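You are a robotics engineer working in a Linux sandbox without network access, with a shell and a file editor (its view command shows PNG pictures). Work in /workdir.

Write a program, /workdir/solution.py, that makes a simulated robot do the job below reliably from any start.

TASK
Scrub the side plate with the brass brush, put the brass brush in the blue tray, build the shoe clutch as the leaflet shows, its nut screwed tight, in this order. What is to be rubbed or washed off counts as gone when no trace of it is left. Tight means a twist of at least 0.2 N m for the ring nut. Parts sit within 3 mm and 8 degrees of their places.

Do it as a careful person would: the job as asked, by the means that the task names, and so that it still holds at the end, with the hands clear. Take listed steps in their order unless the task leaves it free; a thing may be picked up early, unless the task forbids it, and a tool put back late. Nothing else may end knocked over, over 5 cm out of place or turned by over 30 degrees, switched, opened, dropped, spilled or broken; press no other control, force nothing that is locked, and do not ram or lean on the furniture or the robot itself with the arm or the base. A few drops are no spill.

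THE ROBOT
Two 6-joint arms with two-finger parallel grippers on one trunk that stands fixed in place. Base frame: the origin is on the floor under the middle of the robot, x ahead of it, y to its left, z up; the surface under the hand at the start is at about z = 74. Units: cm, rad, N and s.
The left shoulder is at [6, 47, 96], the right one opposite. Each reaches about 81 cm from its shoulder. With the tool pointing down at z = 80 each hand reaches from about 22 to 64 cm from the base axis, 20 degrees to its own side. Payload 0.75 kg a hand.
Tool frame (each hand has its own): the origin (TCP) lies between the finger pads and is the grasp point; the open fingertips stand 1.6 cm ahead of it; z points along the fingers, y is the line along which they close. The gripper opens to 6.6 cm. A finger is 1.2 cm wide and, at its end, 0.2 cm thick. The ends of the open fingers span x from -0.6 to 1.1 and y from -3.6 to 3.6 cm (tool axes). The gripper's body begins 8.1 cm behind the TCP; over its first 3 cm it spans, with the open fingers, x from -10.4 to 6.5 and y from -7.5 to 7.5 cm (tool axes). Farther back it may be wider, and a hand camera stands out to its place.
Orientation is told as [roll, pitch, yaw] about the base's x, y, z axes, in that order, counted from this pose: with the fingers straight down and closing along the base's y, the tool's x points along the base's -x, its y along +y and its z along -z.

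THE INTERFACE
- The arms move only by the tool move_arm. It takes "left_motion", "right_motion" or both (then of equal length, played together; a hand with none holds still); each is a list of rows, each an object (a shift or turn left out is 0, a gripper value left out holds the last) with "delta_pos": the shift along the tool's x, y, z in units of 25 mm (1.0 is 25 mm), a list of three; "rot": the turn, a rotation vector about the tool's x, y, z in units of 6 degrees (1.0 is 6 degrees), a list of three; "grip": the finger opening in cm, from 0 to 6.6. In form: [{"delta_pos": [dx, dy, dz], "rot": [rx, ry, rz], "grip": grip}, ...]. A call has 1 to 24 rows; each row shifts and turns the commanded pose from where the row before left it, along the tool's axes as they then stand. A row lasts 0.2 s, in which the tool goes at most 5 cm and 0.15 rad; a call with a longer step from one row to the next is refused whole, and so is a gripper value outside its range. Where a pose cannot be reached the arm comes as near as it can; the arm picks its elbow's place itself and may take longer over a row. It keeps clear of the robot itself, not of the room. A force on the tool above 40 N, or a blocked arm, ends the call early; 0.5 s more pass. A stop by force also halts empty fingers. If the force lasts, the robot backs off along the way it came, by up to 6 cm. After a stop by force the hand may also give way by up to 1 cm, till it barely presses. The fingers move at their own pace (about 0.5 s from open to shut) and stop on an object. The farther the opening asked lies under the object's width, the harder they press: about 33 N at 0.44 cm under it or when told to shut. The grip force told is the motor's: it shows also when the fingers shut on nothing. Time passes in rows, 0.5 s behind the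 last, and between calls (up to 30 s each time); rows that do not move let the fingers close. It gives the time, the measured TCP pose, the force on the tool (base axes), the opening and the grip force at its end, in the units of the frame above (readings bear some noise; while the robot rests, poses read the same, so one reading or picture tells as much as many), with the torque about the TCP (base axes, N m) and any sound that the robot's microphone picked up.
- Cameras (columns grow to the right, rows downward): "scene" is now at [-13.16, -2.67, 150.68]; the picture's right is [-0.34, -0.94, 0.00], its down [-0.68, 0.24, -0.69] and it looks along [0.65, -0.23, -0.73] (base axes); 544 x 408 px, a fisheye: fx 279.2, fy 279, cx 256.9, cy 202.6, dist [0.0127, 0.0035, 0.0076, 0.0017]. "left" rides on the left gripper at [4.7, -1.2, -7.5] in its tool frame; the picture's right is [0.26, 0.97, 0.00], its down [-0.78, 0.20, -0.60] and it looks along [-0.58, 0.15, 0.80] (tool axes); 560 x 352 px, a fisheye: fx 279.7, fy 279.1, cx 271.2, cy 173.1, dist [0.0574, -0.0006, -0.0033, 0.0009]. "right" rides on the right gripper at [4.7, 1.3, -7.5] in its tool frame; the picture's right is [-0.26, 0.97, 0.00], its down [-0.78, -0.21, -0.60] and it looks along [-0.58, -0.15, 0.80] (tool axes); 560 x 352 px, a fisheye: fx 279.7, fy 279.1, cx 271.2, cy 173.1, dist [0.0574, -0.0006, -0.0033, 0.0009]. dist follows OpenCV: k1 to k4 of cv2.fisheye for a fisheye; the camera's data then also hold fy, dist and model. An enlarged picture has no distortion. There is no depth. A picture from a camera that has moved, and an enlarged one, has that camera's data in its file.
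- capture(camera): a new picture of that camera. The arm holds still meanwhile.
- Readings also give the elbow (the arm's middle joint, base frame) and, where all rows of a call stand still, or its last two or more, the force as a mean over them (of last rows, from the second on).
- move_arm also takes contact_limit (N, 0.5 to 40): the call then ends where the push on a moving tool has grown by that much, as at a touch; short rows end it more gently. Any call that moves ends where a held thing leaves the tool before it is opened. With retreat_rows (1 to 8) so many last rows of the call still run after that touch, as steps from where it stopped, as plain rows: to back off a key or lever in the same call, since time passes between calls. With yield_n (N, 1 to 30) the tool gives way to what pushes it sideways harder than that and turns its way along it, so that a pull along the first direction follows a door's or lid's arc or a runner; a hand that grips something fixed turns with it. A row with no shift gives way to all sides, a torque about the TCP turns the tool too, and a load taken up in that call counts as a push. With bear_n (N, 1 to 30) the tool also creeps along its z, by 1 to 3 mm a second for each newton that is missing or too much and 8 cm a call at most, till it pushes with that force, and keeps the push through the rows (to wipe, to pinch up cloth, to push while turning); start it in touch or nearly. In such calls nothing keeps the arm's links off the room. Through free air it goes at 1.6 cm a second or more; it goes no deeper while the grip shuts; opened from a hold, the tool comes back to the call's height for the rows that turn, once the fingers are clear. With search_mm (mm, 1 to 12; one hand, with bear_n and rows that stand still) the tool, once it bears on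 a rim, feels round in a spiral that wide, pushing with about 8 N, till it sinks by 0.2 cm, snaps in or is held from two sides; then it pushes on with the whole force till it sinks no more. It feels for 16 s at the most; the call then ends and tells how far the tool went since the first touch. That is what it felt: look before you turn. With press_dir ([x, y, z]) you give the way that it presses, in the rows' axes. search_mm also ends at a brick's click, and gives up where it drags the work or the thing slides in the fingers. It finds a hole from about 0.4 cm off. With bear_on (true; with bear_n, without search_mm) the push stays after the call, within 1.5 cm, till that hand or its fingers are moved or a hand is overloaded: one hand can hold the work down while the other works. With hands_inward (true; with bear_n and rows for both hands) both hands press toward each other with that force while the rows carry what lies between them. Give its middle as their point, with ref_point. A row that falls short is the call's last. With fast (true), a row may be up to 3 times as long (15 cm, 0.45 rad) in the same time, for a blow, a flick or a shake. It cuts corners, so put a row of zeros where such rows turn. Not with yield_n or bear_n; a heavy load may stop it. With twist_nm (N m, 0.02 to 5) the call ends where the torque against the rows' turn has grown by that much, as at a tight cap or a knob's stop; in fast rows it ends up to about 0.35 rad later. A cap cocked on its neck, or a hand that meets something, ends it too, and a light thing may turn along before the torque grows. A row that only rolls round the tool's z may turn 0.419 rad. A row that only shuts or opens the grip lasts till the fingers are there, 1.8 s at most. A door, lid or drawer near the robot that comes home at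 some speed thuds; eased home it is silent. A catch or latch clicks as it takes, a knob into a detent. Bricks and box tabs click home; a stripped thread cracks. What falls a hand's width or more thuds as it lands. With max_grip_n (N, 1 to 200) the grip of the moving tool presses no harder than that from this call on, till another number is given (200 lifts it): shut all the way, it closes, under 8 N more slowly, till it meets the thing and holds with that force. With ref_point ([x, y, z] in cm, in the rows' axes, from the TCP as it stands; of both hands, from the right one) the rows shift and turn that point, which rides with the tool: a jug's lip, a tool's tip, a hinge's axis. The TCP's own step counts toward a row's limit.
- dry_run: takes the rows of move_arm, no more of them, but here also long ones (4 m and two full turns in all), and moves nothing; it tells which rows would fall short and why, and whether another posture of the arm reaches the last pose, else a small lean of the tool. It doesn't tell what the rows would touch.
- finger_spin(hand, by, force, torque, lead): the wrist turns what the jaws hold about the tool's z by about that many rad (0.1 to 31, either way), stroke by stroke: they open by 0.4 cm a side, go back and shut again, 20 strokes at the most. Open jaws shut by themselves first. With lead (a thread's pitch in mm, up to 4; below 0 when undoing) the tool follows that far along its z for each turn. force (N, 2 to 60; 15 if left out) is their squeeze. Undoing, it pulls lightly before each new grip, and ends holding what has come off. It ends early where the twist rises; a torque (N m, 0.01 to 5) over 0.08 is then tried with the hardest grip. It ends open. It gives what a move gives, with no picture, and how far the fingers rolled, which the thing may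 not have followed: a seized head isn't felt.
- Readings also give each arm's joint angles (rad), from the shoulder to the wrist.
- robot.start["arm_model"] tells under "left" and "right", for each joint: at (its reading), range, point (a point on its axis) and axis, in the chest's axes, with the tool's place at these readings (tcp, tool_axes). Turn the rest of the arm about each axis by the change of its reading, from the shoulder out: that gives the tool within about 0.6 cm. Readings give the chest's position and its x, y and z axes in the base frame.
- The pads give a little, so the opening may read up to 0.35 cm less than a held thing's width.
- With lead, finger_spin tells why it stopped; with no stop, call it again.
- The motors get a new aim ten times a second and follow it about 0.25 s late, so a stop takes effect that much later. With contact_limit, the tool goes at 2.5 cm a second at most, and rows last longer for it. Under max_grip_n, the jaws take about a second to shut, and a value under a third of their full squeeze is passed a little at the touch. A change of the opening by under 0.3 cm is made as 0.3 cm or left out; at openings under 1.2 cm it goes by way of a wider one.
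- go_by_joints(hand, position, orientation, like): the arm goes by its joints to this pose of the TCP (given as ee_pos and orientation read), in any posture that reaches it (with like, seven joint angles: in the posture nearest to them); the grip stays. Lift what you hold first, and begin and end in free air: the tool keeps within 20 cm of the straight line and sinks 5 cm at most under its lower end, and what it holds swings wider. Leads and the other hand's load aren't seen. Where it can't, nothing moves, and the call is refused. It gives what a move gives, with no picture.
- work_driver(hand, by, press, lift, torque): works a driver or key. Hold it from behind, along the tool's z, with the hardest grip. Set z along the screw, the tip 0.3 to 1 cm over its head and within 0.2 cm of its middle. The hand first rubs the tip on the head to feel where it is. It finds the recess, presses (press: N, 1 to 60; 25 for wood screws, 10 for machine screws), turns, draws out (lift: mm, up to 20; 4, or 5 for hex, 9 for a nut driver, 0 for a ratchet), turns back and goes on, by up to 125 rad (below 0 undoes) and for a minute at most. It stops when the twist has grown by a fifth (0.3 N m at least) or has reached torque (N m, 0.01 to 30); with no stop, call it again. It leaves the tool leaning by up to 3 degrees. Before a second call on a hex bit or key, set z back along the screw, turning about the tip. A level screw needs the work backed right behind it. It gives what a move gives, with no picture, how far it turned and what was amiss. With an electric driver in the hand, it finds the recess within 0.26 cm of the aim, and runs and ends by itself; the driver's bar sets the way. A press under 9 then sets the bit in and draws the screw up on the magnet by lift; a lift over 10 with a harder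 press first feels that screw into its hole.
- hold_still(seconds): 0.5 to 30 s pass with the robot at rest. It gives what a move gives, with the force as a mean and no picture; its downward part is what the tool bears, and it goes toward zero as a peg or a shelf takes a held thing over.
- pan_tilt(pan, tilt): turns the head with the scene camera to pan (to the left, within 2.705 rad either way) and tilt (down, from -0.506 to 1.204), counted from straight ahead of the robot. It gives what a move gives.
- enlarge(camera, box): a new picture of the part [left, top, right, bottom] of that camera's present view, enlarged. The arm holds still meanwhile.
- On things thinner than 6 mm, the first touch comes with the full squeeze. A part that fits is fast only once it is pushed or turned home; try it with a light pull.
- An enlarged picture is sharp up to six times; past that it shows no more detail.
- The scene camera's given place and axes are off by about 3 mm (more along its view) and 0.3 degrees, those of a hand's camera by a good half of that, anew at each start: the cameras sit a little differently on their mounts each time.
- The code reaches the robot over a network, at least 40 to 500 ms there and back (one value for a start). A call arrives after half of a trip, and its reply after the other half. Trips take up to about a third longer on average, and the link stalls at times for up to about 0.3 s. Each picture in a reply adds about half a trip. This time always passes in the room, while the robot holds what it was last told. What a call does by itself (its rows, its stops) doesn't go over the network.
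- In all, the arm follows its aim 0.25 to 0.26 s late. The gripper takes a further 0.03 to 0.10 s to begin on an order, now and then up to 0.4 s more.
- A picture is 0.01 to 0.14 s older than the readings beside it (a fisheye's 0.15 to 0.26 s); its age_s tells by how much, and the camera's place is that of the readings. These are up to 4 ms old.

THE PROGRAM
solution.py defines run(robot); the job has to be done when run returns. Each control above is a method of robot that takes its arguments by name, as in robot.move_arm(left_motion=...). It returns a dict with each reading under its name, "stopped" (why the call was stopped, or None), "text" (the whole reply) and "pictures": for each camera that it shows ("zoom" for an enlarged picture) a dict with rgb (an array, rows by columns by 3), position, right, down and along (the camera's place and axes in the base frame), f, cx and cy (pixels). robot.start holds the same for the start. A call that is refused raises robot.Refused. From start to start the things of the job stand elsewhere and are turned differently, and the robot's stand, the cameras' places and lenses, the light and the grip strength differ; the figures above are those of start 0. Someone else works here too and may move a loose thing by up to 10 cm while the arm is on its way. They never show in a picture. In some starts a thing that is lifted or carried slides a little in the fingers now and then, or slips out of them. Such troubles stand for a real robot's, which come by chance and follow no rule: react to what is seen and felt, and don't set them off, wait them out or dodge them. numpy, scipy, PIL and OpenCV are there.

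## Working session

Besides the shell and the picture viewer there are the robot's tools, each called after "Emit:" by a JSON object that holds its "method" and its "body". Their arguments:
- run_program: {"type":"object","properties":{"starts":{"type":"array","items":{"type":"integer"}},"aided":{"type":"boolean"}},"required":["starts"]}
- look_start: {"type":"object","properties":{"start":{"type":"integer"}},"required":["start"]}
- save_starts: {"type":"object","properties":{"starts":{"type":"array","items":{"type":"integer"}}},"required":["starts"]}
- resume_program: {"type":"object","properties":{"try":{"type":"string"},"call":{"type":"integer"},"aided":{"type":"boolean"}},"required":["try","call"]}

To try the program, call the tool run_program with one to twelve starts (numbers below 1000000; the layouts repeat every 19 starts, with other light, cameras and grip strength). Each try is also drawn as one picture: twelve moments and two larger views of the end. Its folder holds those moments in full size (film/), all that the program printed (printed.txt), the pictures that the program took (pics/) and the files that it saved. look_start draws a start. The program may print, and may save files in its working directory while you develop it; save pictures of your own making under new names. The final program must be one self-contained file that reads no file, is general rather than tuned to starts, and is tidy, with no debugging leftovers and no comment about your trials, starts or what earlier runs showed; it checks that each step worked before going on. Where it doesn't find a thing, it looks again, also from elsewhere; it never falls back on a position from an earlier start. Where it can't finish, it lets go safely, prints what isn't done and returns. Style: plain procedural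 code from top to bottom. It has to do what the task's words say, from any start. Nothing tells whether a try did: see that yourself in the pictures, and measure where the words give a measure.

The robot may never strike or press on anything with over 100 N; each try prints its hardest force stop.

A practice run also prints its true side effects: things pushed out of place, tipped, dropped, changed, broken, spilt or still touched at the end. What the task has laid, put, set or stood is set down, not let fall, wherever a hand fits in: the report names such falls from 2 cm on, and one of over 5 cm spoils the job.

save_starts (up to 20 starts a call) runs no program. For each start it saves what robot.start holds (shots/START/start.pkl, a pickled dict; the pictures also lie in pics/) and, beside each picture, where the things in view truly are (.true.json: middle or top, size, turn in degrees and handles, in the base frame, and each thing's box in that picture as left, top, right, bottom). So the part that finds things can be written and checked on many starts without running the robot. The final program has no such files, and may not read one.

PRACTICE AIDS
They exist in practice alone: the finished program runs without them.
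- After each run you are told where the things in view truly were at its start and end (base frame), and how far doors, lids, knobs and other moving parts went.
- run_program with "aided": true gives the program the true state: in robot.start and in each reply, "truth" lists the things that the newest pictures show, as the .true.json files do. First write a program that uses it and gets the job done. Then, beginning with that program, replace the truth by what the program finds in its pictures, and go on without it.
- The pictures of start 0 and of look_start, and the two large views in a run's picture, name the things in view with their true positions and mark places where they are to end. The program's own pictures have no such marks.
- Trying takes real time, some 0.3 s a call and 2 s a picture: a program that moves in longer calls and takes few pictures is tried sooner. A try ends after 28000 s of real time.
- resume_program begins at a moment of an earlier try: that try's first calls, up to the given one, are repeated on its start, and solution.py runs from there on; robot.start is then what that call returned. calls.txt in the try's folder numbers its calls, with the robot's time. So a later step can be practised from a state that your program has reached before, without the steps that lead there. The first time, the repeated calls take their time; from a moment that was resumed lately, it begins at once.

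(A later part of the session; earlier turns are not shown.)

```bash
cd /workdir; cat src/c_vision.py src/d_arm.py
```

```text
# ---------------------------------------------------------------- fitting shapes to pictures

def camera_pose(picture):
    axes = np.c_[picture["right"], picture["down"], picture["along"]]
    return frame(picture["position"], Rotation.from_matrix(axes).as_matrix())


def seen_from(picture, pose):
    """The same picture with its camera put at another pose."""
    return dict(picture, position=pose[:3, 3], right=pose[:3, 0], down=pose[:3, 1], along=pose[:3, 2])


def project(picture, points):
    d = np.asarray(points, float) - picture["position"]
    x, y, z = d @ picture["right"], d @ picture["down"], d @ picture["along"]
    if picture.get("model") == "fisheye":
        r = np.maximum(np.hypot(x, y), 1e-9)
        t = np.arctan2(r, z)
        scale = t * np.polyval(np.r_[picture["dist"][::-1], 1], t * t) / r
    else:
        scale = 1 / np.maximum(z, 0.5)
    return np.stack([picture["cx"] + picture["f"] * x * scale,
                     picture["cy"] + picture.get("fy", picture["f"]) * y * scale], -1)


def on_plane(picture, pixels, z):
    """The points at height z that pixels of an enlarged picture show."""
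    across = (np.asarray(pixels) - [picture["cx"], picture["cy"]]) / picture["f"]
    rays = across @ np.array([picture["right"], picture["down"]]) + picture["along"]
    return picture["position"] + rays * (z - picture["position"][2]) / rays[..., 2:]


def sample(image, pixels):
    pixels = pixels.astype(np.float32)
    return cv2.remap(image, pixels[..., 0], pixels[..., 1], cv2.INTER_LINEAR, borderMode=cv2.BORDER_REPLICATE)


def smooth(picture, sigma=1.0):
    key = ("smooth", sigma)
    if key not in picture:
        picture[key] = cv2.GaussianBlur(16 * np.sqrt(picture["rgb"].astype(np.float32) + 4), (0, 0), sigma)
    return picture[key]


def tints(picture):
    """How much redder and how much bluer than green each pixel is."""
    if "tints" not in picture:
        logs = np.log(cv2.GaussianBlur(picture["rgb"].astype(np.float32), (0, 0), 0.7) + 6)
        picture["tints"] = logs[..., 0] - logs[..., 1], logs[..., 2] - logs[..., 1]
    return picture["tints"]


def painted(picture, clouds, margin=0):
    """The pixels within the outline of any of these clouds of points, or within a margin of it."""
    mask = np.zeros(picture["rgb"].shape[:2], np.uint8)
    for points in clouds:
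        cv2.fillConvexPoly(mask, cv2.convexHull(np.round(project(picture, points)).astype(np.int32)), 1)
    return cv2.dilate(mask, np.ones((2 * margin + 1,) * 2)) > 0


def colour_match(picture, thing, pose):
    """How well the outline of the brush or the tray agrees with what has its colour there (0 to 1)."""
    red, blue = tints(picture)
    hulls = apply(pose, thing["hulls"])
    near = painted(picture, hulls, 20) & ~picture.get("mask", np.False_)
    sheen = (picture["rgb"][..., 0] > 200) & (red > 0.1) & (blue < -0.3 * red) & (blue > -0.9 * red)
    coloured = sheen | (red > 0.42) & (blue < -0.2)
    if thing is TRAY:
        near, coloured = near & (red < 0.3), (red < -0.15) & (blue > 0.25)
    inside, coloured = painted(picture, hulls)[near], coloured[near]
    return (inside & coloured).sum() / max((inside | coloured).sum(), 1)


def edge_maps(picture, blur):
    """For eight directions, how clearly an edge runs near each pixel (0 to 1)."""
    key = ("edges", blur)
    if key not in picture:
        image = smooth(picture, 1.2)
        gx, gy = cv2.Sobel(image, -1, 1, 0) / 8, cv2.Sobel(image, -1, 0, 1) / 8
        xx, xy, yy = (gx * gx).sum(2), (gx * gy).sum(2), (gy * gy).sum(2)
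        maps = []
        for a in np.arange(8, dtype=np.float32) * np.float32(np.pi / 8):
            c, s = np.cos(a), np.sin(a)
            across = np.maximum(c * c * xx + 2 * c * s * xy + s * s * yy, 0)
            g = np.maximum(np.sqrt(across) - 1.5 * np.sqrt(np.maximum(xx + yy - across, 0)) - 0.4, 0)
            maps.append(cv2.GaussianBlur(g / (g + 2.5), (0, 0), blur))
        picture[key] = np.array(maps)
    return picture[key]


RAY_STEPS = np.r_[0.06, 0.11, 0.18, np.arange(0.28, 2, 0.15), np.arange(2.1, 11, 0.3)]


def in_sight(picture, points, things):
    """Which points the camera sees, past the things (shape, pose) and the picture's own mask."""
    pixels = project(picture, points)
    height, width = picture["rgb"].shape[:2]
    seen = (pixels > 3).all(1) & (pixels < [width - 4, height - 4]).all(1)
    if "mask" in picture:
        seen[seen] = ~picture["mask"][pixels[seen, 1].astype(int), pixels[seen, 0].astype(int)]
    for thing, pose in things:
        own, eye = apply(inverse(pose), points[seen]), apply(inverse(pose), picture["position"])
        rays = (eye - own) / norm(eye - own, axis=1)[:, None]
        path = (own[:, None] + RAY_STEPS[:, None] * rays[:, None]).astype(np.float32)
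        seen[seen] = clearance(thing, path).min(1) > -0.015
    return seen


def visible_edges(picture, thing, pose, others=()):
    eye = apply(inverse(pose), picture["position"])
    edges = [thing["edges"]]
    for x, y, _, radius, _, _, bottom, top in thing["rods"]:
        facing = np.degrees(np.arctan2(eye[1] - y, eye[0] - x))
        spread = np.degrees(np.arccos(min(1, radius / np.hypot(eye[0] - x, eye[1] - y))))
        for foot in (polar(radius, facing + side * spread) + [x, y, 0] for side in (-1, 1)):
            edges.append(line(foot + bottom * UP, foot + top * UP))
    edges = np.vstack(edges)
    return edges[in_sight(picture, apply(pose, edges[:, :3]), [(thing, pose), *others])]


def edge_pixels(picture, edges, pose):
    """Where edge points fall in the picture, and the directions across them."""
    pixels = project(picture, apply(pose, edges[:, :3]))
    along = project(picture, apply(pose, edges[:, :3] + 0.01 * edges[:, 3:])) - pixels
    return pixels, along[:, ::-1] * [-1, 1] / np.maximum(norm(along, axis=1), 1e-9)[:, None]


def best_shift(picture, thing, pose, edges, reach, stride):
    """Slide a pose across the view by up to reach pixels to where its edges match best."""
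    maps = edge_maps(picture, max(1.0, 0.8 * stride))
    pixels, across = edge_pixels(picture, edges, pose)
    bins = np.round(np.arctan2(across[:, 1], across[:, 0]) * 8 / np.pi).astype(int) % 8
    steps = np.arange(-(reach // stride), reach // stride + 1).astype(int) * stride
    u = np.clip(np.round(pixels[:, :1]).astype(int) + steps, 0, maps.shape[2] - 1)
    v = np.clip(np.round(pixels[:, 1:]).astype(int) + steps, 0, maps.shape[1] - 1)
    votes = maps[bins[:, None, None], v[:, :, None], u[:, None, :]].mean(0)
    row, column = np.unravel_index(votes.argmax(), votes.shape)
    depth = (apply(pose, thing["middle"]) - picture["position"]) @ picture["along"]
    shift = (steps[column] * picture["right"] + steps[row] * picture["down"]) * depth / picture["f"]
    return shifted(pose, shift), votes.max()


def nearest_edges(picture, pixels, across, reach):
    """For each point, how far across its edge the picture's edge lies, and how clear that is."""
    offsets = np.arange(-reach - 1, reach + 1.01, 0.5)
    path = pixels[:, None] + offsets[:, None] * across[:, None]
    along = across[:, None, ::-1] * [-1, 1]
    profile = sum(sample(smooth(picture), path + k * along) for k in (-2, 0, 2)) / 3
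    slope = norm(profile[:, 2:] - profile[:, :-2], axis=2)
    before, here, after, offsets = slope[:, :-2], slope[:, 1:-1], slope[:, 2:], offsets[2:-2]
    merit = here / (here + 5) * ((here >= after) & (here > before)) * np.exp(-(offsets / reach) ** 2)
    at = (np.arange(len(pixels)), merit.argmax(1))
    bend = np.minimum(before[at] - 2 * here[at] + after[at], -1e-6)
    offset = offsets[at[1]] + 0.25 * np.clip((before[at] - after[at]) / bend, -1, 1)
    return offset, here[at] ** 2 / (here[at] ** 2 + 9) * (merit[at] > 0)


def refine(picture, thing, pose, others=(), reaches=(8, 6, 4, 3, 2, 2), slack=(1.0, 0.1), edges=None):
    """Pull a pose onto the picture's edges; slack is how far (cm, rad) it is expected to be off.

    Gives the pose and the share of the visible edge points that lie on an edge of the picture.
    From close by, the brush and the tray keep their roll, which a piece of them hardly shows."""
    prior, stiffness = pose, np.diag(np.repeat(1 / np.array(slack, float), 6 // len(slack)) ** 2)
    if "hulls" in thing and norm(pose[:3, 3] - picture["position"]) < 28:
        stiffness[3:, 3:] += 1e6 * np.outer(pose[:3, 0], pose[:3, 0])
    for step, reach in enumerate(reaches):
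        if edges is None or step == len(reaches) // 2:
            edges = visible_edges(picture, thing, pose, others)
        if len(edges) < 20:
            return prior, 0.0
        pixels, across = edge_pixels(picture, edges, pose)
        offset, clear = nearest_edges(picture, pixels, across, reach)
        points, middle = apply(pose, edges[:, :3]), apply(pose, thing["middle"])
        pull = np.stack([((project(picture, points + 0.001 * axis) - pixels) * across).sum(1) / 0.001
                         for axis in np.eye(3)], 1)
        jacobian = np.c_[pull, np.cross(points - middle, pull)]
        drift = np.r_[middle - apply(prior, thing["middle"]), turn_vector(pose @ inverse(prior))]
        change = np.zeros(6)
        for width in reach * np.array([0.7, 0.4, 0.3, 0.25, 0.25]):
            weight = 0.3 * clear / (1 + ((offset - jacobian @ change) / width) ** 2) ** 2
            change = np.linalg.solve(jacobian.T @ (weight[:, None] * jacobian) + stiffness,
                                     jacobian.T @ (weight * offset) - stiffness @ drift)
        pose = shifted(turned_about(pose, middle, change[3:]), change[:3])
    return pose, float(np.mean(clear * np.exp(-((offset - jacobian @ change) / 1.2) ** 2)))


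def scattered(pose, point, turns, shifts):
    """Guesses around a pose, turned about a point and shifted by chance with these spreads."""
    return [shifted(turned_about(pose, point, chance.normal(0, turns, 3)), chance.normal(0, shifts, 3)) for _ in range(120)]


def better_of(first, second, margin=0.04):
    """Of two fits (pose, quality), the second only if it is clearly better."""
    return second if second[1] > first[1] + margin else first


def fit(picture, thing, guesses, reach, others=(), slack=(1.0, 0.1), keep=3):
    """The best fit of a shape near any of the guessed poses, up to reach cm across the view, and its quality.

    The plate's holes are too small to draw the fit to them from far, so it is tried at several yaws."""
    def judged(pose, quality):
        return pose, 0.4 * quality + 0.6 * colour_match(picture, thing, pose) ** 2 if "hulls" in thing else quality

    scale = picture["f"] / norm(apply(guesses[0], thing["middle"]) - picture["position"])
    stride = int(np.clip(reach * scale / 12, 2, 5))
    rough = []
    for guess in guesses:
        edges = visible_edges(picture, dict(thing, edges=thing["edges"][::2]), guess, others)
        if len(edges) >= 20:
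            rough.append(judged(*best_shift(picture, thing, guess, edges, reach * scale, stride)))
    rough.sort(key=lambda found: -found[1])
    fine = [judged(*refine(picture, thing, pose, others, (3 * stride, 2 * stride, 6, 4, 3, 2, 2), slack))
            for pose, _ in rough[:keep]]
    best = max(fine, key=lambda found: found[1], default=(guesses[0], 0.0))
    if thing is PLATE:
        spins = [refine(picture, thing, best[0] @ frame(axes=rot_z(rad(a))), others, (6, 4, 3, 2, 2), slack) for a in (-12, -8, -4, 4, 8, 12)]
        best = better_of(best, max(spins, key=lambda found: found[1]), 0.03)
    return best


# ---------------------------------------------------------------- the arms
# An arm has three poses: the one sent, the one read, and the true one. Friction keeps each joint's
# reading within a band around what was sent; the hand camera tells how the true pose lies from it.

SHOULDERS = {"left": np.array([6.0, 47.0, 96.0]), "right": np.array([6.0, -47.0, 96.0])}
UPPER_ARM, FOREARM, WRIST_TO_TCP = 30.594, 30.0, 20.0
JOINT_LOW = np.array([-2.5, -1.0, 0.45, -2.3, 0.25, -3.02])
JOINT_HIGH = np.array([2.5, 1.41, 2.7, 2.3, 2.17, 3.02])
FRICTION_BAND = np.array([5.5, 30, 16, 8, 12, 8]) / 1000
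RUN_UP = np.array([8, 14, 10, 18, 14, 18]) / 1000
TRUNK_FRONT = 12.0  # the wrists stay ahead of this
LIFTING_REACH = 52.0  # farther out, a shoulder can hold the drum and lower it, but not raise it
OPEN = 6.6
arms = {}
world = {}  # name -> (shape, pose) of everything on the bench or in a hand
built = {}  # name -> (shape, pose in the holder's frame) of the parts that are fitted


def other(hand):
    return HANDS[hand == "left"]


def hand_with(name):
    return next((hand for hand in HANDS if arms[hand]["holds"] == name), None)


def joints_for(hand, poses):
    """The six joint angles for a pose or a stack of poses; the elbow is straight beyond reach."""
    wrist = poses[..., :3, 3] - WRIST_TO_TCP * poses[..., :3, 2] - SHOULDERS[hand]
    x, y, z = np.moveaxis(wrist, -1, 0)
    waist = np.arctan2(y, x)
    elbow = np.arccos(np.clip((x * x + y * y + z * z - UPPER_ARM ** 2 - FOREARM ** 2) / (2 * UPPER_ARM * FOREARM), -1, 1))
    shoulder = np.arctan2(np.hypot(x, y), z) - np.arctan2(FOREARM * np.sin(elbow), UPPER_ARM + FOREARM * np.cos(elbow))
    slope = shoulder + elbow
    along = np.stack([np.sin(slope) * np.cos(waist), np.sin(slope) * np.sin(waist), np.cos(slope)], -1)
    side = np.stack([-np.sin(waist), np.cos(waist), 0 * waist], -1)
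    m = np.stack([np.cross(side, along), side, along], -2) @ poses[..., :3, :3]
    return np.stack([waist, shoulder, elbow, np.arctan2(m[..., 1, 2], m[..., 0, 2]),
                     np.arccos(np.clip(m[..., 2, 2], -1, 1)), np.arctan2(m[..., 2, 1], -m[..., 2, 0])], -1)


def pose_for(hand, joints):
    waist, shoulder, elbow, roll, pitch, spin = joints
    upper = rot_z(waist) @ rot_y(shoulder)
    lower = upper @ rot_y(elbow)
    axes = lower @ rot_z(roll) @ rot_y(pitch) @ rot_z(spin)
    return frame(SHOULDERS[hand] + UPPER_ARM * upper[:, 2] + FOREARM * lower[:, 2] + WRIST_TO_TCP * axes[:, 2], axes)


def as_read(hand, poses):
    """What the arm reads when its tool truly is at these poses."""
    read = np.array(poses)
    read[..., :3, :3] = arms[hand]["twist"].T @ read[..., :3, :3]
    read[..., :3, 3] -= arms[hand]["offset"]
    return read


def as_true(hand, read):
    return frame(read[:3, 3] + arms[hand]["offset"], arms[hand]["twist"] @ read[:3, :3])


def tool_pose(hand):
    return as_true(hand, arms[hand]["read"])


def hand_as_thing(hand):
    return hand_shape(arms[hand]["width"]), tool_pose(hand)


def carry_along(hand):
    name = arms[hand]["holds"]
    if name:
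        world[name] = (world[name][0], tool_pose(hand) @ arms[hand]["in_hand"])


def correct_hand(hand, true_pose):
    read = arms[hand]["read"]
    twist = Rotation.from_matrix(true_pose[:3, :3] @ read[:3, :3].T).as_matrix()
    arms[hand].update(offset=true_pose[:3, 3] - read[:3, 3], twist=twist)
    carry_along(hand)


def joint_room(hand, poses, bend=0.0):
    """How far (rad) the tightest joint is from its limit at these true poses; below zero beyond it.

    bend is how much more than its least the elbow is to stay bent."""
    joints = joints_for(hand, as_read(hand, poses))
    room = np.minimum(joints - JOINT_LOW - [0, 0, bend, 0, 0, 0], JOINT_HIGH - joints) * [1, 2.5, 0.5, 1, 1, 1]
    return np.minimum(room.min(-1), (backed_off(poses, WRIST_TO_TCP)[..., 0, 3] - TRUNK_FRONT) / 16)


def strain(hand, tools):
    """How far the middle of the hand is beyond the reach at which the shoulder can raise the drum."""
    return norm((backed_off(tools, WRIST_TO_TCP / 2)[..., :3, 3] - SHOULDERS[hand])[..., :2], axis=-1) - LIFTING_REACH


def bears_drum(hand):
    return arms[hand]["holds"] == "drum" and world["drum"][1][2, 3] > BOARD_Z + 1


def take_readings(reply):
    for hand, arm in arms.items():
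        axes = Rotation.from_euler("xyz", reply[hand + "_orientation"]).as_matrix() @ TOOL_DOWN
        arm.update(read=frame(reply[hand + "_ee_pos"], axes), width=reply[hand + "_grip_width"], torque=reply[hand + "_torque"])
    return reply


def wake_arms(robot):
    for hand in HANDS:
        arms[hand] = dict(twist=np.eye(3), offset=np.zeros(3), holds=None, tried=[], stop="", calibration=0.5,
                          band=FRICTION_BAND, way=np.ones(6), lag=-FRICTION_BAND / 3)
    take_readings(robot.start)
    for hand, arm in arms.items():
        picture = robot.start["pictures"].get(hand) or robot.capture(camera=hand)["pictures"][hand]
        arm.update(sent=arm["read"], lens=picture, mount=inverse(arm["read"]) @ camera_pose(picture))
        calibrate_camera(hand, picture)


def calibrate_camera(hand, picture):
    """Place a hand's camera on its mount by the fingers that it shows."""
    arm = arms[hand]
    pose, quality = refine(picture, finger_shape(arm["width"]), arm["read"], (), (8, 6, 5, 4, 3, 2, 2), (0.3, 0.0003))
    if quality > arm["calibration"]:
        arm.update(mount=inverse(pose) @ camera_pose(picture), calibration=quality)


def between(start, end, share):
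    step = turn_vector(inverse(start) @ end)
    return frame(start[:3, 3] + share * (end[:3, 3] - start[:3, 3]), start[:3, :3] @ turn(share * step))


def rows_between(start, end, stride=4.5, swing=0.14):
    step = inverse(start) @ end
    return int(max(1, np.ceil(norm(step[:3, 3]) / stride), np.ceil(norm(turn_vector(step)) / swing)))


def send(robot, hand, waypoints, **options):
    """Play waypoints (pose, opening or None) as rows. Gives whether all of them were played."""
    arm, rows = arms[hand], []
    last, pace = arm["sent"], 0.35 if arm["holds"] == "drum" else 1.0
    for pose, opening in waypoints:
        count, start = rows_between(last, pose, 4.9 * pace, 0.148 * pace), last
        for k in range(1, count + 1):
            here = between(start, pose, k / count)
            step, last = inverse(last) @ here, here
            row = dict(delta_pos=(step[:3, 3] / 2.5).tolist(), rot=(turn_vector(step) / rad(6)).tolist())
            rows.append((row if opening is None else dict(row, grip=float(np.clip(opening, 0, OPEN))), here))
    for part in np.array_split(np.arange(len(rows)), -(-len(rows) // 24)):
        reply = take_readings(robot.move_arm(**{hand + "_motion": [rows[k][0] for k in part]}, **options))
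        carry_along(hand)
        arm["stop"] = reply["stopped"] or ("out of reach" if "out of reach" in reply["text"] else "")
        if arm["stop"]:
            arm["sent"] = arm["read"]
            return False
        arm["sent"] = rows[part[-1]][1]
    return True


def follow(robot, hand, path, opening=None, **options):
    """Lead the tool through true poses, sending each joint ahead by its friction. Gives whether it got there."""
    arm, waypoints = arms[hand], []
    last = joints_for(hand, arm["read"])
    lag = last - joints_for(hand, arm["sent"])
    for pose, joints in zip(path, joints_for(hand, as_read(hand, np.array(path)))):
        if bears_drum(hand) and strain(hand, pose) > 0:
            joints[1] = max(joints[1], last[1])
        moves = np.abs(joints - last) > 0.0004
        way = np.where(moves, np.sign(joints - last), arm["way"])
        arm.update(lag=arm["lag"] - (way != arm["way"]) * way * arm["band"], way=way)
        new_lag = np.where(moves, arm["lag"], lag)
        if not waypoints and np.abs(new_lag - lag).max() > 0.008:
            waypoints.append((pose_for(hand, last - new_lag), opening))
        lag, last = new_lag, np.where(moves, joints, last)
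        waypoints.append((pose_for(hand, last - lag), opening))
    return send(robot, hand, waypoints, **options)


def has_lost_load(hand):
    return bool(arms[hand]["holds"]) and arms[hand]["width"] < 0.6


def check_load(hand):
    if has_lost_load(hand):
        raise Failed(f"the {arms[hand]['holds']} has slipped out of the {hand} hand")


def move(robot, hand, path, opening=None):
    """Follow a path through free air, and learn the friction from where the joints come to rest."""
    arm = arms[hand]
    way, lag, start = arm["way"], arm["lag"], joints_for(hand, arm["read"])
    got_there = follow(robot, hand, path, opening)
    check_load(hand)
    if not got_there:
        raise Failed(f"the {hand} arm did not get through: {arm['stop']}")
    end = joints_for(hand, arm["read"])
    arm["lag"] = end - joints_for(hand, arm["sent"])
    turned_back = (way != arm["way"]) & (np.abs(end - start) > 0.001) & (np.abs(end - start).max() < 0.15)
    seen = np.clip(np.abs(arm["lag"] - lag), 0.6 * FRICTION_BAND, 1.5 * FRICTION_BAND)
    arm["band"] = np.where(turned_back, 0.6 * arm["band"] + 0.4 * seen, arm["band"])


def settle(robot, hand, tool, onward=-UP):
    """Come to a pose with each joint turning the way it will go on, so that friction and play repeat."""
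    here, further = joints_for(hand, as_read(hand, np.array([tool, shifted(tool, onward)])))
    way = np.where(np.abs(further - here) > 0.003, np.sign(further - here), arms[hand]["way"])
    start = as_true(hand, pose_for(hand, here - way * RUN_UP - 0.3 * (further - here)))
    move(robot, hand, straight(tool_pose(hand), start) + [between(start, tool, share) for share in (0, 0.5, 0.85, 1)])


def set_grip(robot, hand, opening):
    send(robot, hand, [(arms[hand]["sent"], opening)])


def straight(start, end, stride=1.5):
    """Poses along a straight line, slowing toward its end."""
    count = rows_between(start, end, stride, 0.08)
    return [between(start, end, 1 - (1 - k / count) ** 1.3) for k in range(1, count + 1)]


def by_joints(hand, start, end):
    """Poses along the even turning of all joints, easing out at the end."""
    first, last = joints_for(hand, as_read(hand, np.array([start, end])))
    shares = np.linspace(0, 1, 40)
    poses = [pose_for(hand, first + share * (last - first)) for share in shares]
    steps = [inverse(a) @ b for a, b in zip(poses, poses[1:])]
    rows = np.r_[0, np.cumsum([max(norm(s[:3, 3]) / 4.2, norm(turn_vector(s)) / 0.135, 1e-4) for s in steps])]
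    marks = np.linspace(0, rows[-1], int(rows[-1]) + 2)
    marks = np.r_[marks[1:-1], 0.25 * marks[-2] + 0.75 * marks[-1], marks[-1]]
    return [as_true(hand, pose_for(hand, first + share * (last - first))) for share in np.interp(marks, rows, shares)]


def zoom(robot, camera, lens, point, radius):
    """An enlarged picture of what lies within radius of a point; lens is the camera's whole view."""
    height, width = lens["rgb"].shape[:2]
    half = np.clip(radius * lens["f"] / norm(point - lens["position"]), 45, height / 2)
    u, v = np.clip(project(lens, point), half, [width - half, height - half])
    box = [int(u - half), int(v - half), int(u + half), int(v + half)]
    return seen_from(robot.enlarge(camera=camera, box=box)["pictures"]["zoom"], camera_pose(lens))


def tool_axes(heading, pitch, flipped=False):
    """Fingers down, then swung out along heading by pitch; the camera faces back unless flipped."""
    return rot_z(heading) @ rot_y(-pitch) @ TOOL_DOWN @ rot_z(np.pi * flipped)


def bearing(hand, point):
    return np.arctan2(point[1] - SHOULDERS[hand][1], point[0] - SHOULDERS[hand][0])


def park_pose(hand):
    point = np.array([28.0, 44.0 if hand == "left" else -44.0, 98.0])
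    return frame(point, tool_axes(bearing(hand, point), 0))
```

```bash
cd /workdir; cat src/e_survey.py src/y_main.py
```

```text
# ---------------------------------------------------------------- surveying the bench
# A view is a camera that stands still: a function that enlarges a place, and the pictures taken so far.

SHOES = ("shoe 1", "shoe 2", "shoe 3")
LOOSE = {"brush": BRUSH, **dict.fromkeys(SHOES, SHOE), "plate": PLATE, "drum": DRUM, "nut": NUT}
UPRIGHT, OVERTURNED = np.eye(3), rot_x(np.pi)
SHOE_MIRROR = turned_about(frame(), SHOE_HEIGHT / 2 * UP, polar(np.pi, 37.46))  # overturned, its body fills the same room
WAYS_TO_LIE = {
    "shoe": [UPRIGHT, OVERTURNED, rot_x(np.pi / 2) @ rot_z(rad(52)), rot_x(-np.pi / 2) @ rot_z(rad(52))],
    "nut": [UPRIGHT, rot_x(np.pi / 2)],
    "drum": [UPRIGHT, OVERTURNED],
    "plate": [UPRIGHT],
    "brush": [UPRIGHT, rot_x(np.pi / 2), rot_x(-np.pi / 2), OVERTURNED],
}
PLATE_SEAT, DRUM_SEAT, THREAD_TOP = DISC_TOP + SHOE_HEIGHT, 3.4, 9.2
NUT_SEAT = DRUM_SEAT + DRUM_HEIGHT
head = {}
last_seen = {}


def pose_of(name):
    return world[name][1]


def middle_of(name):
    return apply(pose_of(name), world[name][0]["middle"])


def missing(names):
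    return [name for name in names if name not in world and name not in built]


def things_near(point, radius, but=()):
    return [(thing, pose) for name, (thing, pose) in world.items()
            if name not in but and norm(apply(pose, thing["middle"]) - point) < radius + thing["radius"]]


def gap_to(things, points):
    gaps = [clearance(thing, apply(inverse(pose), points)) for thing, pose in things]
    return np.min(gaps, 0) if gaps else np.full(points.shape[:-1], np.inf)


def posed_at(thing, point, axes):
    return frame(point - axes @ thing["middle"], axes)


def on_holder(z, degrees=0.0):
    return pose_of("holder") @ frame(z * UP, rot_z(rad(degrees)))


def is_by_holder(thing, pose):
    return norm((apply(pose, thing["middle"]) - middle_of("holder"))[:2]) < 7


def seats_for(name):
    """Where a part may go now; nowhere before its turn."""
    if name in SHOES:
        taken = [yaw_of(seat) for _, seat in built.values()]
        return [on_holder(DISC_TOP, a) for a in (0, 120, 240) if all(abs(wrap(rad(a) - b)) > 1 for b in taken)]
    turn_and_height = {"plate": (3, PLATE_SEAT), "drum": (4, DRUM_SEAT), "nut": (5, THREAD_TOP)}.get(name)
    return [on_holder(turn_and_height[1])] if turn_and_height and turn_and_height[0] == len(built) else []


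def assembly_shape():
    """The holder with the parts that are built onto it, as one shape."""
    edges, rings, rods = [HOLDER["edges"]], HOLDER["rings"][:2], list(HOLDER["rods"])
    for part, seat in built.values():
        angle, z = np.degrees(yaw_of(seat)), seat[2, 3]
        edges.append(np.c_[apply(seat, part["edges"][:, :3]), part["edges"][:, 3:] @ seat[:3, :3].T])
        (rods if part["rods"] else rings).extend(tuple(np.add(ring, (0, 0, 0, 0, angle, angle, z, z))) for ring in part["rings"])
    return shape("holder", edges, HOLDER["middle"], HOLDER["radius"], rings, HOLDER["boxes"], rods)


def count_as_built(name, seat):
    world.pop(name, None)
    built[name] = (LOOSE[name], inverse(pose_of("holder")) @ seat)
    world["holder"] = (assembly_shape(), pose_of("holder"))


def count_as_loose(name):
    part, seat = built.pop(name)
    world.update({"holder": (assembly_shape(), pose_of("holder")), name: (part, pose_of("holder") @ seat)})


def brought_to_rest(thing, pose, direction, supports):
    """Slide a pose along a direction to where it touches the supports, if possible on all sides of its middle."""
    slides, skin = np.arange(-5, 5, 0.05), apply(pose, thing["skin"])
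    gaps, gaps_below = (gap_to(supports, skin + slides[:, None, None] * direction - down * UP) for down in (0, 0.1))
    spread = (skin - apply(pose, thing["middle"])) @ np.array([polar(1, a) for a in range(0, 360, 30)]).T
    borne = (gaps < 0.35) & (gaps_below < gaps - 0.05)
    topples = np.where(borne[..., None], spread, -9).max(1).min(1) < -0.5
    return shifted(pose, slides[np.argmin(np.abs(gaps.min(1)) + 0.45 * topples + 0.03 * np.abs(slides))] * direction)


def colour_masks(picture):
    red, blue = tints(picture)
    wood = (np.abs(red - 0.18) < 0.12) & (np.abs(blue + 0.28) < 0.11)
    bright = picture["rgb"][..., 0] > 100
    if wood.sum() > 1000:
        red, blue = red - np.median(red[wood]) + 0.18, blue - np.median(blue[wood]) - 0.28
        bright = picture["rgb"][..., 0] > 0.8 * np.median(picture["rgb"][wood, 0])
    grey = (red > -0.07) & (red < 0.12) & (np.abs(blue - 0.07) < 0.115)
    return dict(wood=wood, green=(red < -0.08) & (blue < 0), red=(red > 0.5) & (blue > -0.25), grey=grey,
                blue=(red < -0.35) & (blue > 0.45), orange=(red > 0.45) & (blue < -0.25) & bright,
                plate=grey | ((red > -0.07) & (red < 0.25) & (np.abs(blue + 0.02) < 0.15)))


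def bench_mask(picture, back=19.5):
    """The pixels that show the board and the table around it, so far back, without the basket."""
    pixels = np.dstack(np.meshgrid(*map(np.arange, picture["rgb"].shape[1::-1])))
    x, y, _ = np.moveaxis(apply(inverse(pose_of("board")), on_plane(picture, pixels, BOARD_Z + 1)), -1, 0)
    return (x > -25) & (x < back) & (y > -48) & (y < 44) & ((y < 27.5) | (x < 0)) & ~picture.get("mask", np.False_)


def patches(picture, mask, z, least):
    """The patches of a mask that cover at least so many cm2 at height z, largest first: (area, points, core)."""
    mask = cv2.morphologyEx(mask.astype(np.uint8), cv2.MORPH_OPEN, np.ones((3, 3)))
    (count, labels), depth, found = cv2.connectedComponents(mask), cv2.distanceTransform(mask, cv2.DIST_L2, 5), []
    for label in range(1, count):
        pixels = np.argwhere(labels == label)[:, ::-1]
        corners = on_plane(picture, pixels.mean(0) + [[0, 0], [1, 0], [0, 1]], z)
        area = len(pixels) * norm(np.cross(corners[1] - corners[0], corners[2] - corners[0]))
        if area >= least:
            points = on_plane(picture, pixels, z)
            found.append((area, points, points[depth[labels == label].argmax()]))
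    return sorted(found, key=lambda patch: -patch[0])


def main_patch(picture, mask, z, least):
    """The points of the largest patch and of those near it, or None."""
    found = [points for _, points, _ in patches(picture, mask, z, least)]
    return np.vstack([points for points in found if norm(points.mean(0) - found[0].mean(0)) < 14]) if found else None


def outline_of(points):
    """The middle of the least rectangle around points, and the direction of its long side."""
    (x, y), (length, width), degrees = cv2.minAreaRect(points[:, :2].astype(np.float32))
    return np.array([x, y, points[0, 2]]), rad(degrees + 90 * (width > length))


def is_plausible(picture, thing, pose):
    """Whether a fit lies on the bench, is no shoe that is known, and holds more in its outline than bare bench."""
    masks, middle = colour_masks(picture), apply(pose, thing["middle"])
    bare, outline = masks["wood"] | masks["green"], painted(picture, [apply(pose, thing["skin"])], 2)
    if thing is SHOE:
        known = [*world.values(), *((part, pose_of("holder") @ seat) for part, seat in built.values())]
        sights = [apply(place, SHOE["middle"]) - picture["position"] for part, place in known if part is SHOE]
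        if any(norm(np.cross(sight, unit(middle - picture["position"]))) < 1.2 for sight in sights):
            return False
    return bare[outline].mean() < 0.7 and gap_to(things_near(middle, 0) if thing is SHOE else [world["surroundings"]], middle) > 0.2


def head_view(robot):
    return (lambda point, radius: zoom(robot, "scene", head["lens"], point, radius)), []


def close_up(view, point, radius):
    """An enlarged picture of a place; an earlier one of this view serves if it shows it."""
    enlarge, pictures = view
    for picture in pictures:
        pixel, margin = project(picture, point), radius * picture["f"] / norm(point - picture["position"])
        if (pixel > margin).all() and (pixel < np.array(picture["rgb"].shape[1::-1]) - margin).all():
            return picture
    pictures.append(enlarge(point, radius))
    return pictures[-1]


def fit_standing(picture, thing, point, yaws, z, others=()):
    guesses = [frame([point[0], point[1], z], rot_z(yaw)) for yaw in yaws]
    pose, quality = fit(picture, thing, guesses, 2.5, others, (1, 1, 1, 0.01, 0.01, 0.15))
    middle = on_plane(picture, project(picture, apply(pose, thing["middle"])), z + thing["middle"][2])
    return posed_at(thing, middle, rot_z(yaw_of(pose))), quality


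def lying_poses(thing, point):
    """Groups of poses in which a loose thing may lie at a point, the likeliest first."""
    tips = [turn(polar(rad(24 if thing is not PLATE else 11), azimuth)) for azimuth in range(0, 360, 60)]
    ways = WAYS_TO_LIE[thing["name"]]
    for some_ways, some_tips in itertools.product((ways[:1], ways[1:]), ([UPRIGHT], tips)):
        yield [posed_at(thing, point, tip @ rot_z(rad(yaw)) @ way) for way in some_ways for tip in some_tips
               for yaw in range(0, 120 if thing is PLATE else 360, 360 if thing["period"] == 0 and abs(way[2, 2]) > 0.5 else 15)]


def brush_poses(picture, points):
    """Poses that put the ends of the brush on the ends of its patch."""
    centre, yaw = outline_of(points)
    reach = (points - centre) @ polar(1, np.degrees(yaw))
    ends = project(picture, [points[reach < reach.min() + 0.6].mean(0), points[reach > reach.max() - 0.6].mean(0)])
    lines = []
    for rise, (tail, tip) in itertools.product(np.arange(-3.2, 3.3, 0.8), (ends, ends[::-1])):
        tail, tip = on_plane(picture, tail, centre[2] - rise), on_plane(picture, tip, centre[2] + rise)
        axes = rot_z(np.arctan2(*(tip - tail)[1::-1])) @ rot_y(-np.arcsin(unit(tip - tail)[2]))
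        lines.append((abs(norm(tip - tail) - 16.6) + 0.1 * abs(rise), frame((tail + tip) / 2, axes)))
    return [[pose @ frame(axes=rot_x(rad(roll))) @ frame(-1.7 * UP) for roll in np.arange(0, 360, 22.5)
             for _, pose in sorted(lines, key=lambda found: found[0])[:10]]]


def flat_on_board(picture, pose):
    """The pose in which the brush looks as in this one, but lies on the board: on its tail and bristles, a side or its back."""
    way, heights = max(zip(WAYS_TO_LIE["brush"], ((0.35, 2.0), (0.8, 0.7), (0.8, 0.7), (1.35, 1.35))), key=lambda lie: lie[0][2] @ pose[2, :3])
    tail, tip = (on_plane(picture, project(picture, apply(pose, [x, 0, 1.68])), BOARD_Z + z) for x, z in zip((-8.5, 8.5), heights))
    axes = rot_z(np.arctan2(*(tip - tail)[1::-1])) @ rot_y(-np.arcsin(unit(tip - tail)[2])) @ way
    return frame((tail + tip) / 2, axes) @ frame(-1.68 * UP)


def fit_lying(picture, thing, groups, reach, keep):
    """Fit a loose thing from groups of guesses till one fits well, and let it rest on what is under it."""
    best, near = (None, 0.0), []
    for guesses in groups:
        if guesses and best[1] < 0.72:
            near = things_near(apply(guesses[0], thing["middle"]), thing["radius"] + 3, but=["surroundings", "board"])
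            best = max(best, fit(picture, thing, guesses, reach, near, (1.0, 0.3), keep), key=lambda found: found[1])
    if best[0] is None:
        return best
    sight = unit(apply(best[0], thing["middle"]) - picture["position"])
    supports = [(dict(support, rings=[ring for ring in support["rings"] if ring[3] > 1]), pose) for support, pose in near]
    pose = brought_to_rest(thing, best[0], sight, supports + [world["board"]])
    resting = refine(picture, thing, pose, near, (4, 3, 2, 2), (0.15, 0.3))
    if thing is BRUSH and norm((pose - best[0])[:3, 3]) > 1.2:
        flat = refine(picture, thing, flat_on_board(picture, best[0]), near, (6, 4, 3, 2, 2), (0.3, 0.3, 0.1, 0.01, 0.01, 0.03))
        return flat if flat[1] > resting[1] - 0.1 else resting
    return resting


def find_fixtures(view, overview):
    """Find the board, the holder and the tray."""
    masks = colour_masks(overview)
    if "board" not in world:
        grid = np.dstack(np.meshgrid(np.arange(10, 90, 0.5), np.arange(-50, 60, 0.5), [BOARD_Z], indexing="ij"))
        wood = sample(masks["wood"] - np.float32(2) * masks["green"], project(overview, grid))
        cover = cv2.boxFilter(wood, -1, (104, 64), borderType=cv2.BORDER_CONSTANT)
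        pose, quality = fit_standing(overview, BOARD, grid[cover > cover.max() - 0.003].mean(0), [0], BOARD_Z)
        if quality < 0.4:
            raise Failed("the board is not clear to see")
        world.update(board=(BOARD, pose), surroundings=(surroundings_shape(pose), pose))
    for name, thing, colour in (("holder", assembly_shape(), "red"), ("tray", TRAY, "blue")):
        points = main_patch(overview, masks[colour] & bench_mask(overview), BOARD_Z + 1.3, 12)
        if points is None:
            raise Failed(f"the {name} is not in sight")
        point, yaw = outline_of(points)
        yaws = [yaw] if thing is TRAY else yaw + np.pi / 2 * np.arange(4)
        if name in world:
            yaws = [min(yaws, key=lambda a: abs(wrap(a - yaw_of(pose_of(name)))))]
        picture = close_up(view, point + 2 * UP, 11)
        pose, quality = fit_standing(picture, thing, point, yaws, BOARD_Z)
        if name in world:
            again = fit_standing(picture, thing, pose_of(name)[:3, 3], [yaw_of(pose_of(name))], BOARD_Z)
            pose, quality = max(again, (pose, quality), key=lambda found: found[1])
        if name == "holder" and name in world and quality < 0.45:
            cover = [(DRUM, frame([point[0], point[1], BOARD_Z + z])) for z in (3, 5.5, 8)]
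            pose, quality = max(fit_standing(picture, thing, point, yaws, BOARD_Z, cover), (pose, quality), key=lambda found: found[1])
        if quality < 0.3:
            raise Failed(f"the {name} is not clear to see")
        world[name] = (thing, pose)


def spun(thing, pose):
    """A pose, with the turns that a fit would not find by itself: the plate's yaw and the brush's roll."""
    if thing is BRUSH:
        level = rot_z(yaw_of(pose)) @ rot_y(-np.arcsin(pose[2, 0]))
        return [posed_at(thing, apply(pose, thing["middle"]), level @ way) for way in WAYS_TO_LIE["brush"]]
    return [pose @ frame(axes=rot_z(rad(yaw))) for yaw in (range(-60, 60, 15) if thing is PLATE else [0])]


def fit_above(picture, thing, seat, rises):
    """Fit a part that is straight above a seat by one of the rises. Gives that rise and its turn, or None."""
    guesses = [raised_by(pose, rise) for rise in rises[::6] for pose in spun(thing, seat)]
    pose, quality = fit(picture, thing, guesses, 0.3, [world["holder"]], (0.3, 0.05), 5)
    track = project(picture, apply(seat, thing["middle"]) + rises[:, None] * UP)
    off = norm(track - project(picture, apply(pose, thing["middle"])), axis=1) * norm(seat[:3, 3] - picture["position"]) / picture["f"]
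    return (rises[off.argmin()], pose[:3, :3]) if quality > 0.5 and off.min() < (0.6 if thing is DRUM else 0.25) else None


def find_on_holder(view, name):
    """Look for a part in its seat, where it counts as built, or stuck on its way there."""
    thing, picture = LOOSE[name], close_up(view, middle_of("holder") + 2 * UP, 10)
    lowest, highest, play = (-1.2, 1.3, 0.45) if thing is NUT else (0, 6.8 if thing is DRUM else 5.2, 0.25)
    for seat in seats_for(name):
        found = fit_above(picture, thing, seat, np.arange(lowest, highest, 0.05))
        if found:
            rise, axes = found
            change = turn_vector(seat[:3, :3].T @ axes) * [1, 1, thing["period"] != 0]
            if abs(rise) < play and norm(change) < rad(8):
                return count_as_built(name, seat)
            world[name] = (thing, posed_at(thing, apply(seat, thing["middle"]) + rise * UP, axes))
            return


def find_again(view, name):
    """Look for a thing where it was last known to be. If it has stayed so on the holder, it keeps its height."""
    thing, pose = LOOSE[name], last_seen[name]
    middle = apply(pose, thing["middle"])
    if is_by_holder(thing, pose):
        find_on_holder(view, name)
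    if missing([name]):
        picture = close_up(view, middle, thing["radius"] + 2)
        found, quality = fit_lying(picture, thing, [spun(thing, pose)], 1.0, 4)
        sight, change = unit(middle - picture["position"]), middle - apply(found, thing["middle"]) if quality else O
        has_stayed = is_by_holder(thing, pose) and norm(np.cross(sight, change)) < 0.5
        if quality > 0.62:
            world[name] = (thing, shifted(found, has_stayed * (change @ sight) * sight))


def find_at(view, names, seeds):
    """Look for things of one shape at these points."""
    thing, fits = LOOSE[names[0]], []
    for seed in seeds:
        if sum(quality > 0.72 for _, quality in fits) < len(names):
            picture = close_up(view, seed, thing["radius"] + 2)
            pose, quality = fit_lying(picture, thing, lying_poses(thing, seed), 2.0, 5)
            if quality > 0.55 and is_plausible(picture, thing, pose):
                same = [k for k, (found, _) in enumerate(fits) if norm(apply(pose - found, thing["middle"])) < 1.5]
                fits.append(max([(pose, quality)] + [fits.pop(k) for k in same[::-1]], key=lambda found: found[1]))
    for name, (pose, _) in zip(names, sorted(fits, key=lambda found: -found[1])):
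        world[name] = (thing, pose)


def find_by_patches(view, overview, mask, names, area):
    """Look for things of one shape, each covering about that area, in the patches of a mask."""
    known = [apply(pose, thing["skin"]) for thing, pose in things_near(O, np.inf, but=["board", "surroundings", "tray", "holder"])]
    on_base = world["holder"][0]["skin"][:, 2] > 1.35
    mask = mask & ~painted(overview, known + [apply(pose_of("holder"), world["holder"][0]["skin"][on_base])], 2)
    found, seeds = patches(overview, mask, BOARD_Z + LOOSE[names[0]]["middle"][2] - 0.2, 0.3 * area), []
    for size, points, core in sorted(found, key=lambda patch: abs(np.log(patch[0] / area)))[:6]:
        count, criteria = int(np.clip(round(size / area), 1, 5)), (cv2.TERM_CRITERIA_MAX_ITER, 10, 0)
        centres = cv2.kmeans(points.astype(np.float32), count, None, criteria, 2, cv2.KMEANS_PP_CENTERS)[2].astype(float)
        seeds += list(centres) + [core] * bool(norm(centres - core, axis=1).min() > 1.5)
    find_at(view, names, seeds)


def find_loose(view, overview):
    """Look for all the things that are missing."""
    for name in missing(last_seen):
        find_again(view, name)
    if missing(["plate"]):
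        stand = apply(pose_of("board"), PLATE_STAND)
        pose, quality = fit_standing(close_up(view, stand, 7), PLATE, stand, rad(np.arange(0, 120, 15)), stand[2])
        if quality > 0.45 and norm(pose[:3, 3] - stand) < 0.8:
            world["plate"] = (PLATE, pose)
    masks = colour_masks(overview)
    points = main_patch(overview, masks["orange"] & bench_mask(overview), BOARD_Z + 1.6, 2)
    if missing(["brush"]) and points is not None:
        pose, quality = fit_lying(close_up(view, outline_of(points)[0], 11), BRUSH, brush_poses(overview, points), 0.6, 24)
        if quality > 0.4:
            world["brush"] = (BRUSH, pose)
    kinds = ((["drum"], "grey", 105), (["plate"], "plate", 60), (SHOES, "grey", 16), (["nut"], "grey", 7))
    for back, (names, colour, area) in itertools.product((16, 20), kinds):
        if missing(names):
            find_by_patches(view, overview, masks[colour] & bench_mask(overview, back), missing(names), area)


def survey(robot):
    """See from the head where everything is that is not held or built in. The arms must be parked."""
    for name in LOOSE:
        if name in world and not hand_with(name):
            last_seen[name] = world.pop(name)[1]
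    view = head_view(robot)
    overview = view[0](np.array([44.0, 0.0, BOARD_Z]), 42)
    find_fixtures(view, overview)
    find_loose(view, overview)


# ---------------------------------------------------------------- the job

STEPS = (("scrubbing the side plate", scrub_plate, lambda: "scrubbing" in done),
         ("putting the brush in the tray", stow_brush, brush_is_in_tray),
         ("fitting the parts", fit_next_part, lambda: len(built) == 6),
         ("screwing the nut tight", screw_nut, lambda: "tightening" in done))


def steps_left():
    return [(title, step) for title, step, is_done in STEPS if not is_done()]


def get_ready(robot):
    for hand in HANDS:
        move(robot, hand, by_joints(hand, tool_pose(hand), park_pose(hand)), OPEN)
        if arms[hand]["calibration"] < 0.8:
            calibrate_camera(hand, robot.capture(camera=hand)["pictures"][hand])
    robot.pan_tilt(pan=0.03, tilt=0.9)
    head["lens"] = robot.capture(camera="scene")["pictures"]["scene"]


def clear_hands(robot):
    for action, hand in itertools.product((free_hand, park), HANDS):
        with contextlib.suppress(Failed, robot.Refused):
            action(robot, hand)


def run(robot):
    """Look over the bench and do the first step that is not done, again and again; after a trouble, clear the hands first."""
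    wake_arms(robot)
    troubles, went_well = 0, True
    for _ in range(60):
        try:
            if not head:
                get_ready(robot)
            if not went_well:
                clear_hands(robot)
            if not hand_with("brush"):
                for hand in HANDS:
                    park(robot, hand)
                survey(robot)
            if not steps_left() or troubles > 25:
                break
            steps_left()[0][1](robot)
            went_well = True
            for arm in arms.values():
                arm["tried"].clear()
        except (Failed, robot.Refused) as trouble:
            print("Trouble:", trouble)
            troubles, went_well = troubles + 1, False
    else:
        clear_hands(robot)
    for doubt in doubts:
        print(f"Not sure: {doubt}.")
    print("Not done: " + ", ".join(title for title, _ in steps_left()) + "." if steps_left() else "The job is done.")
```

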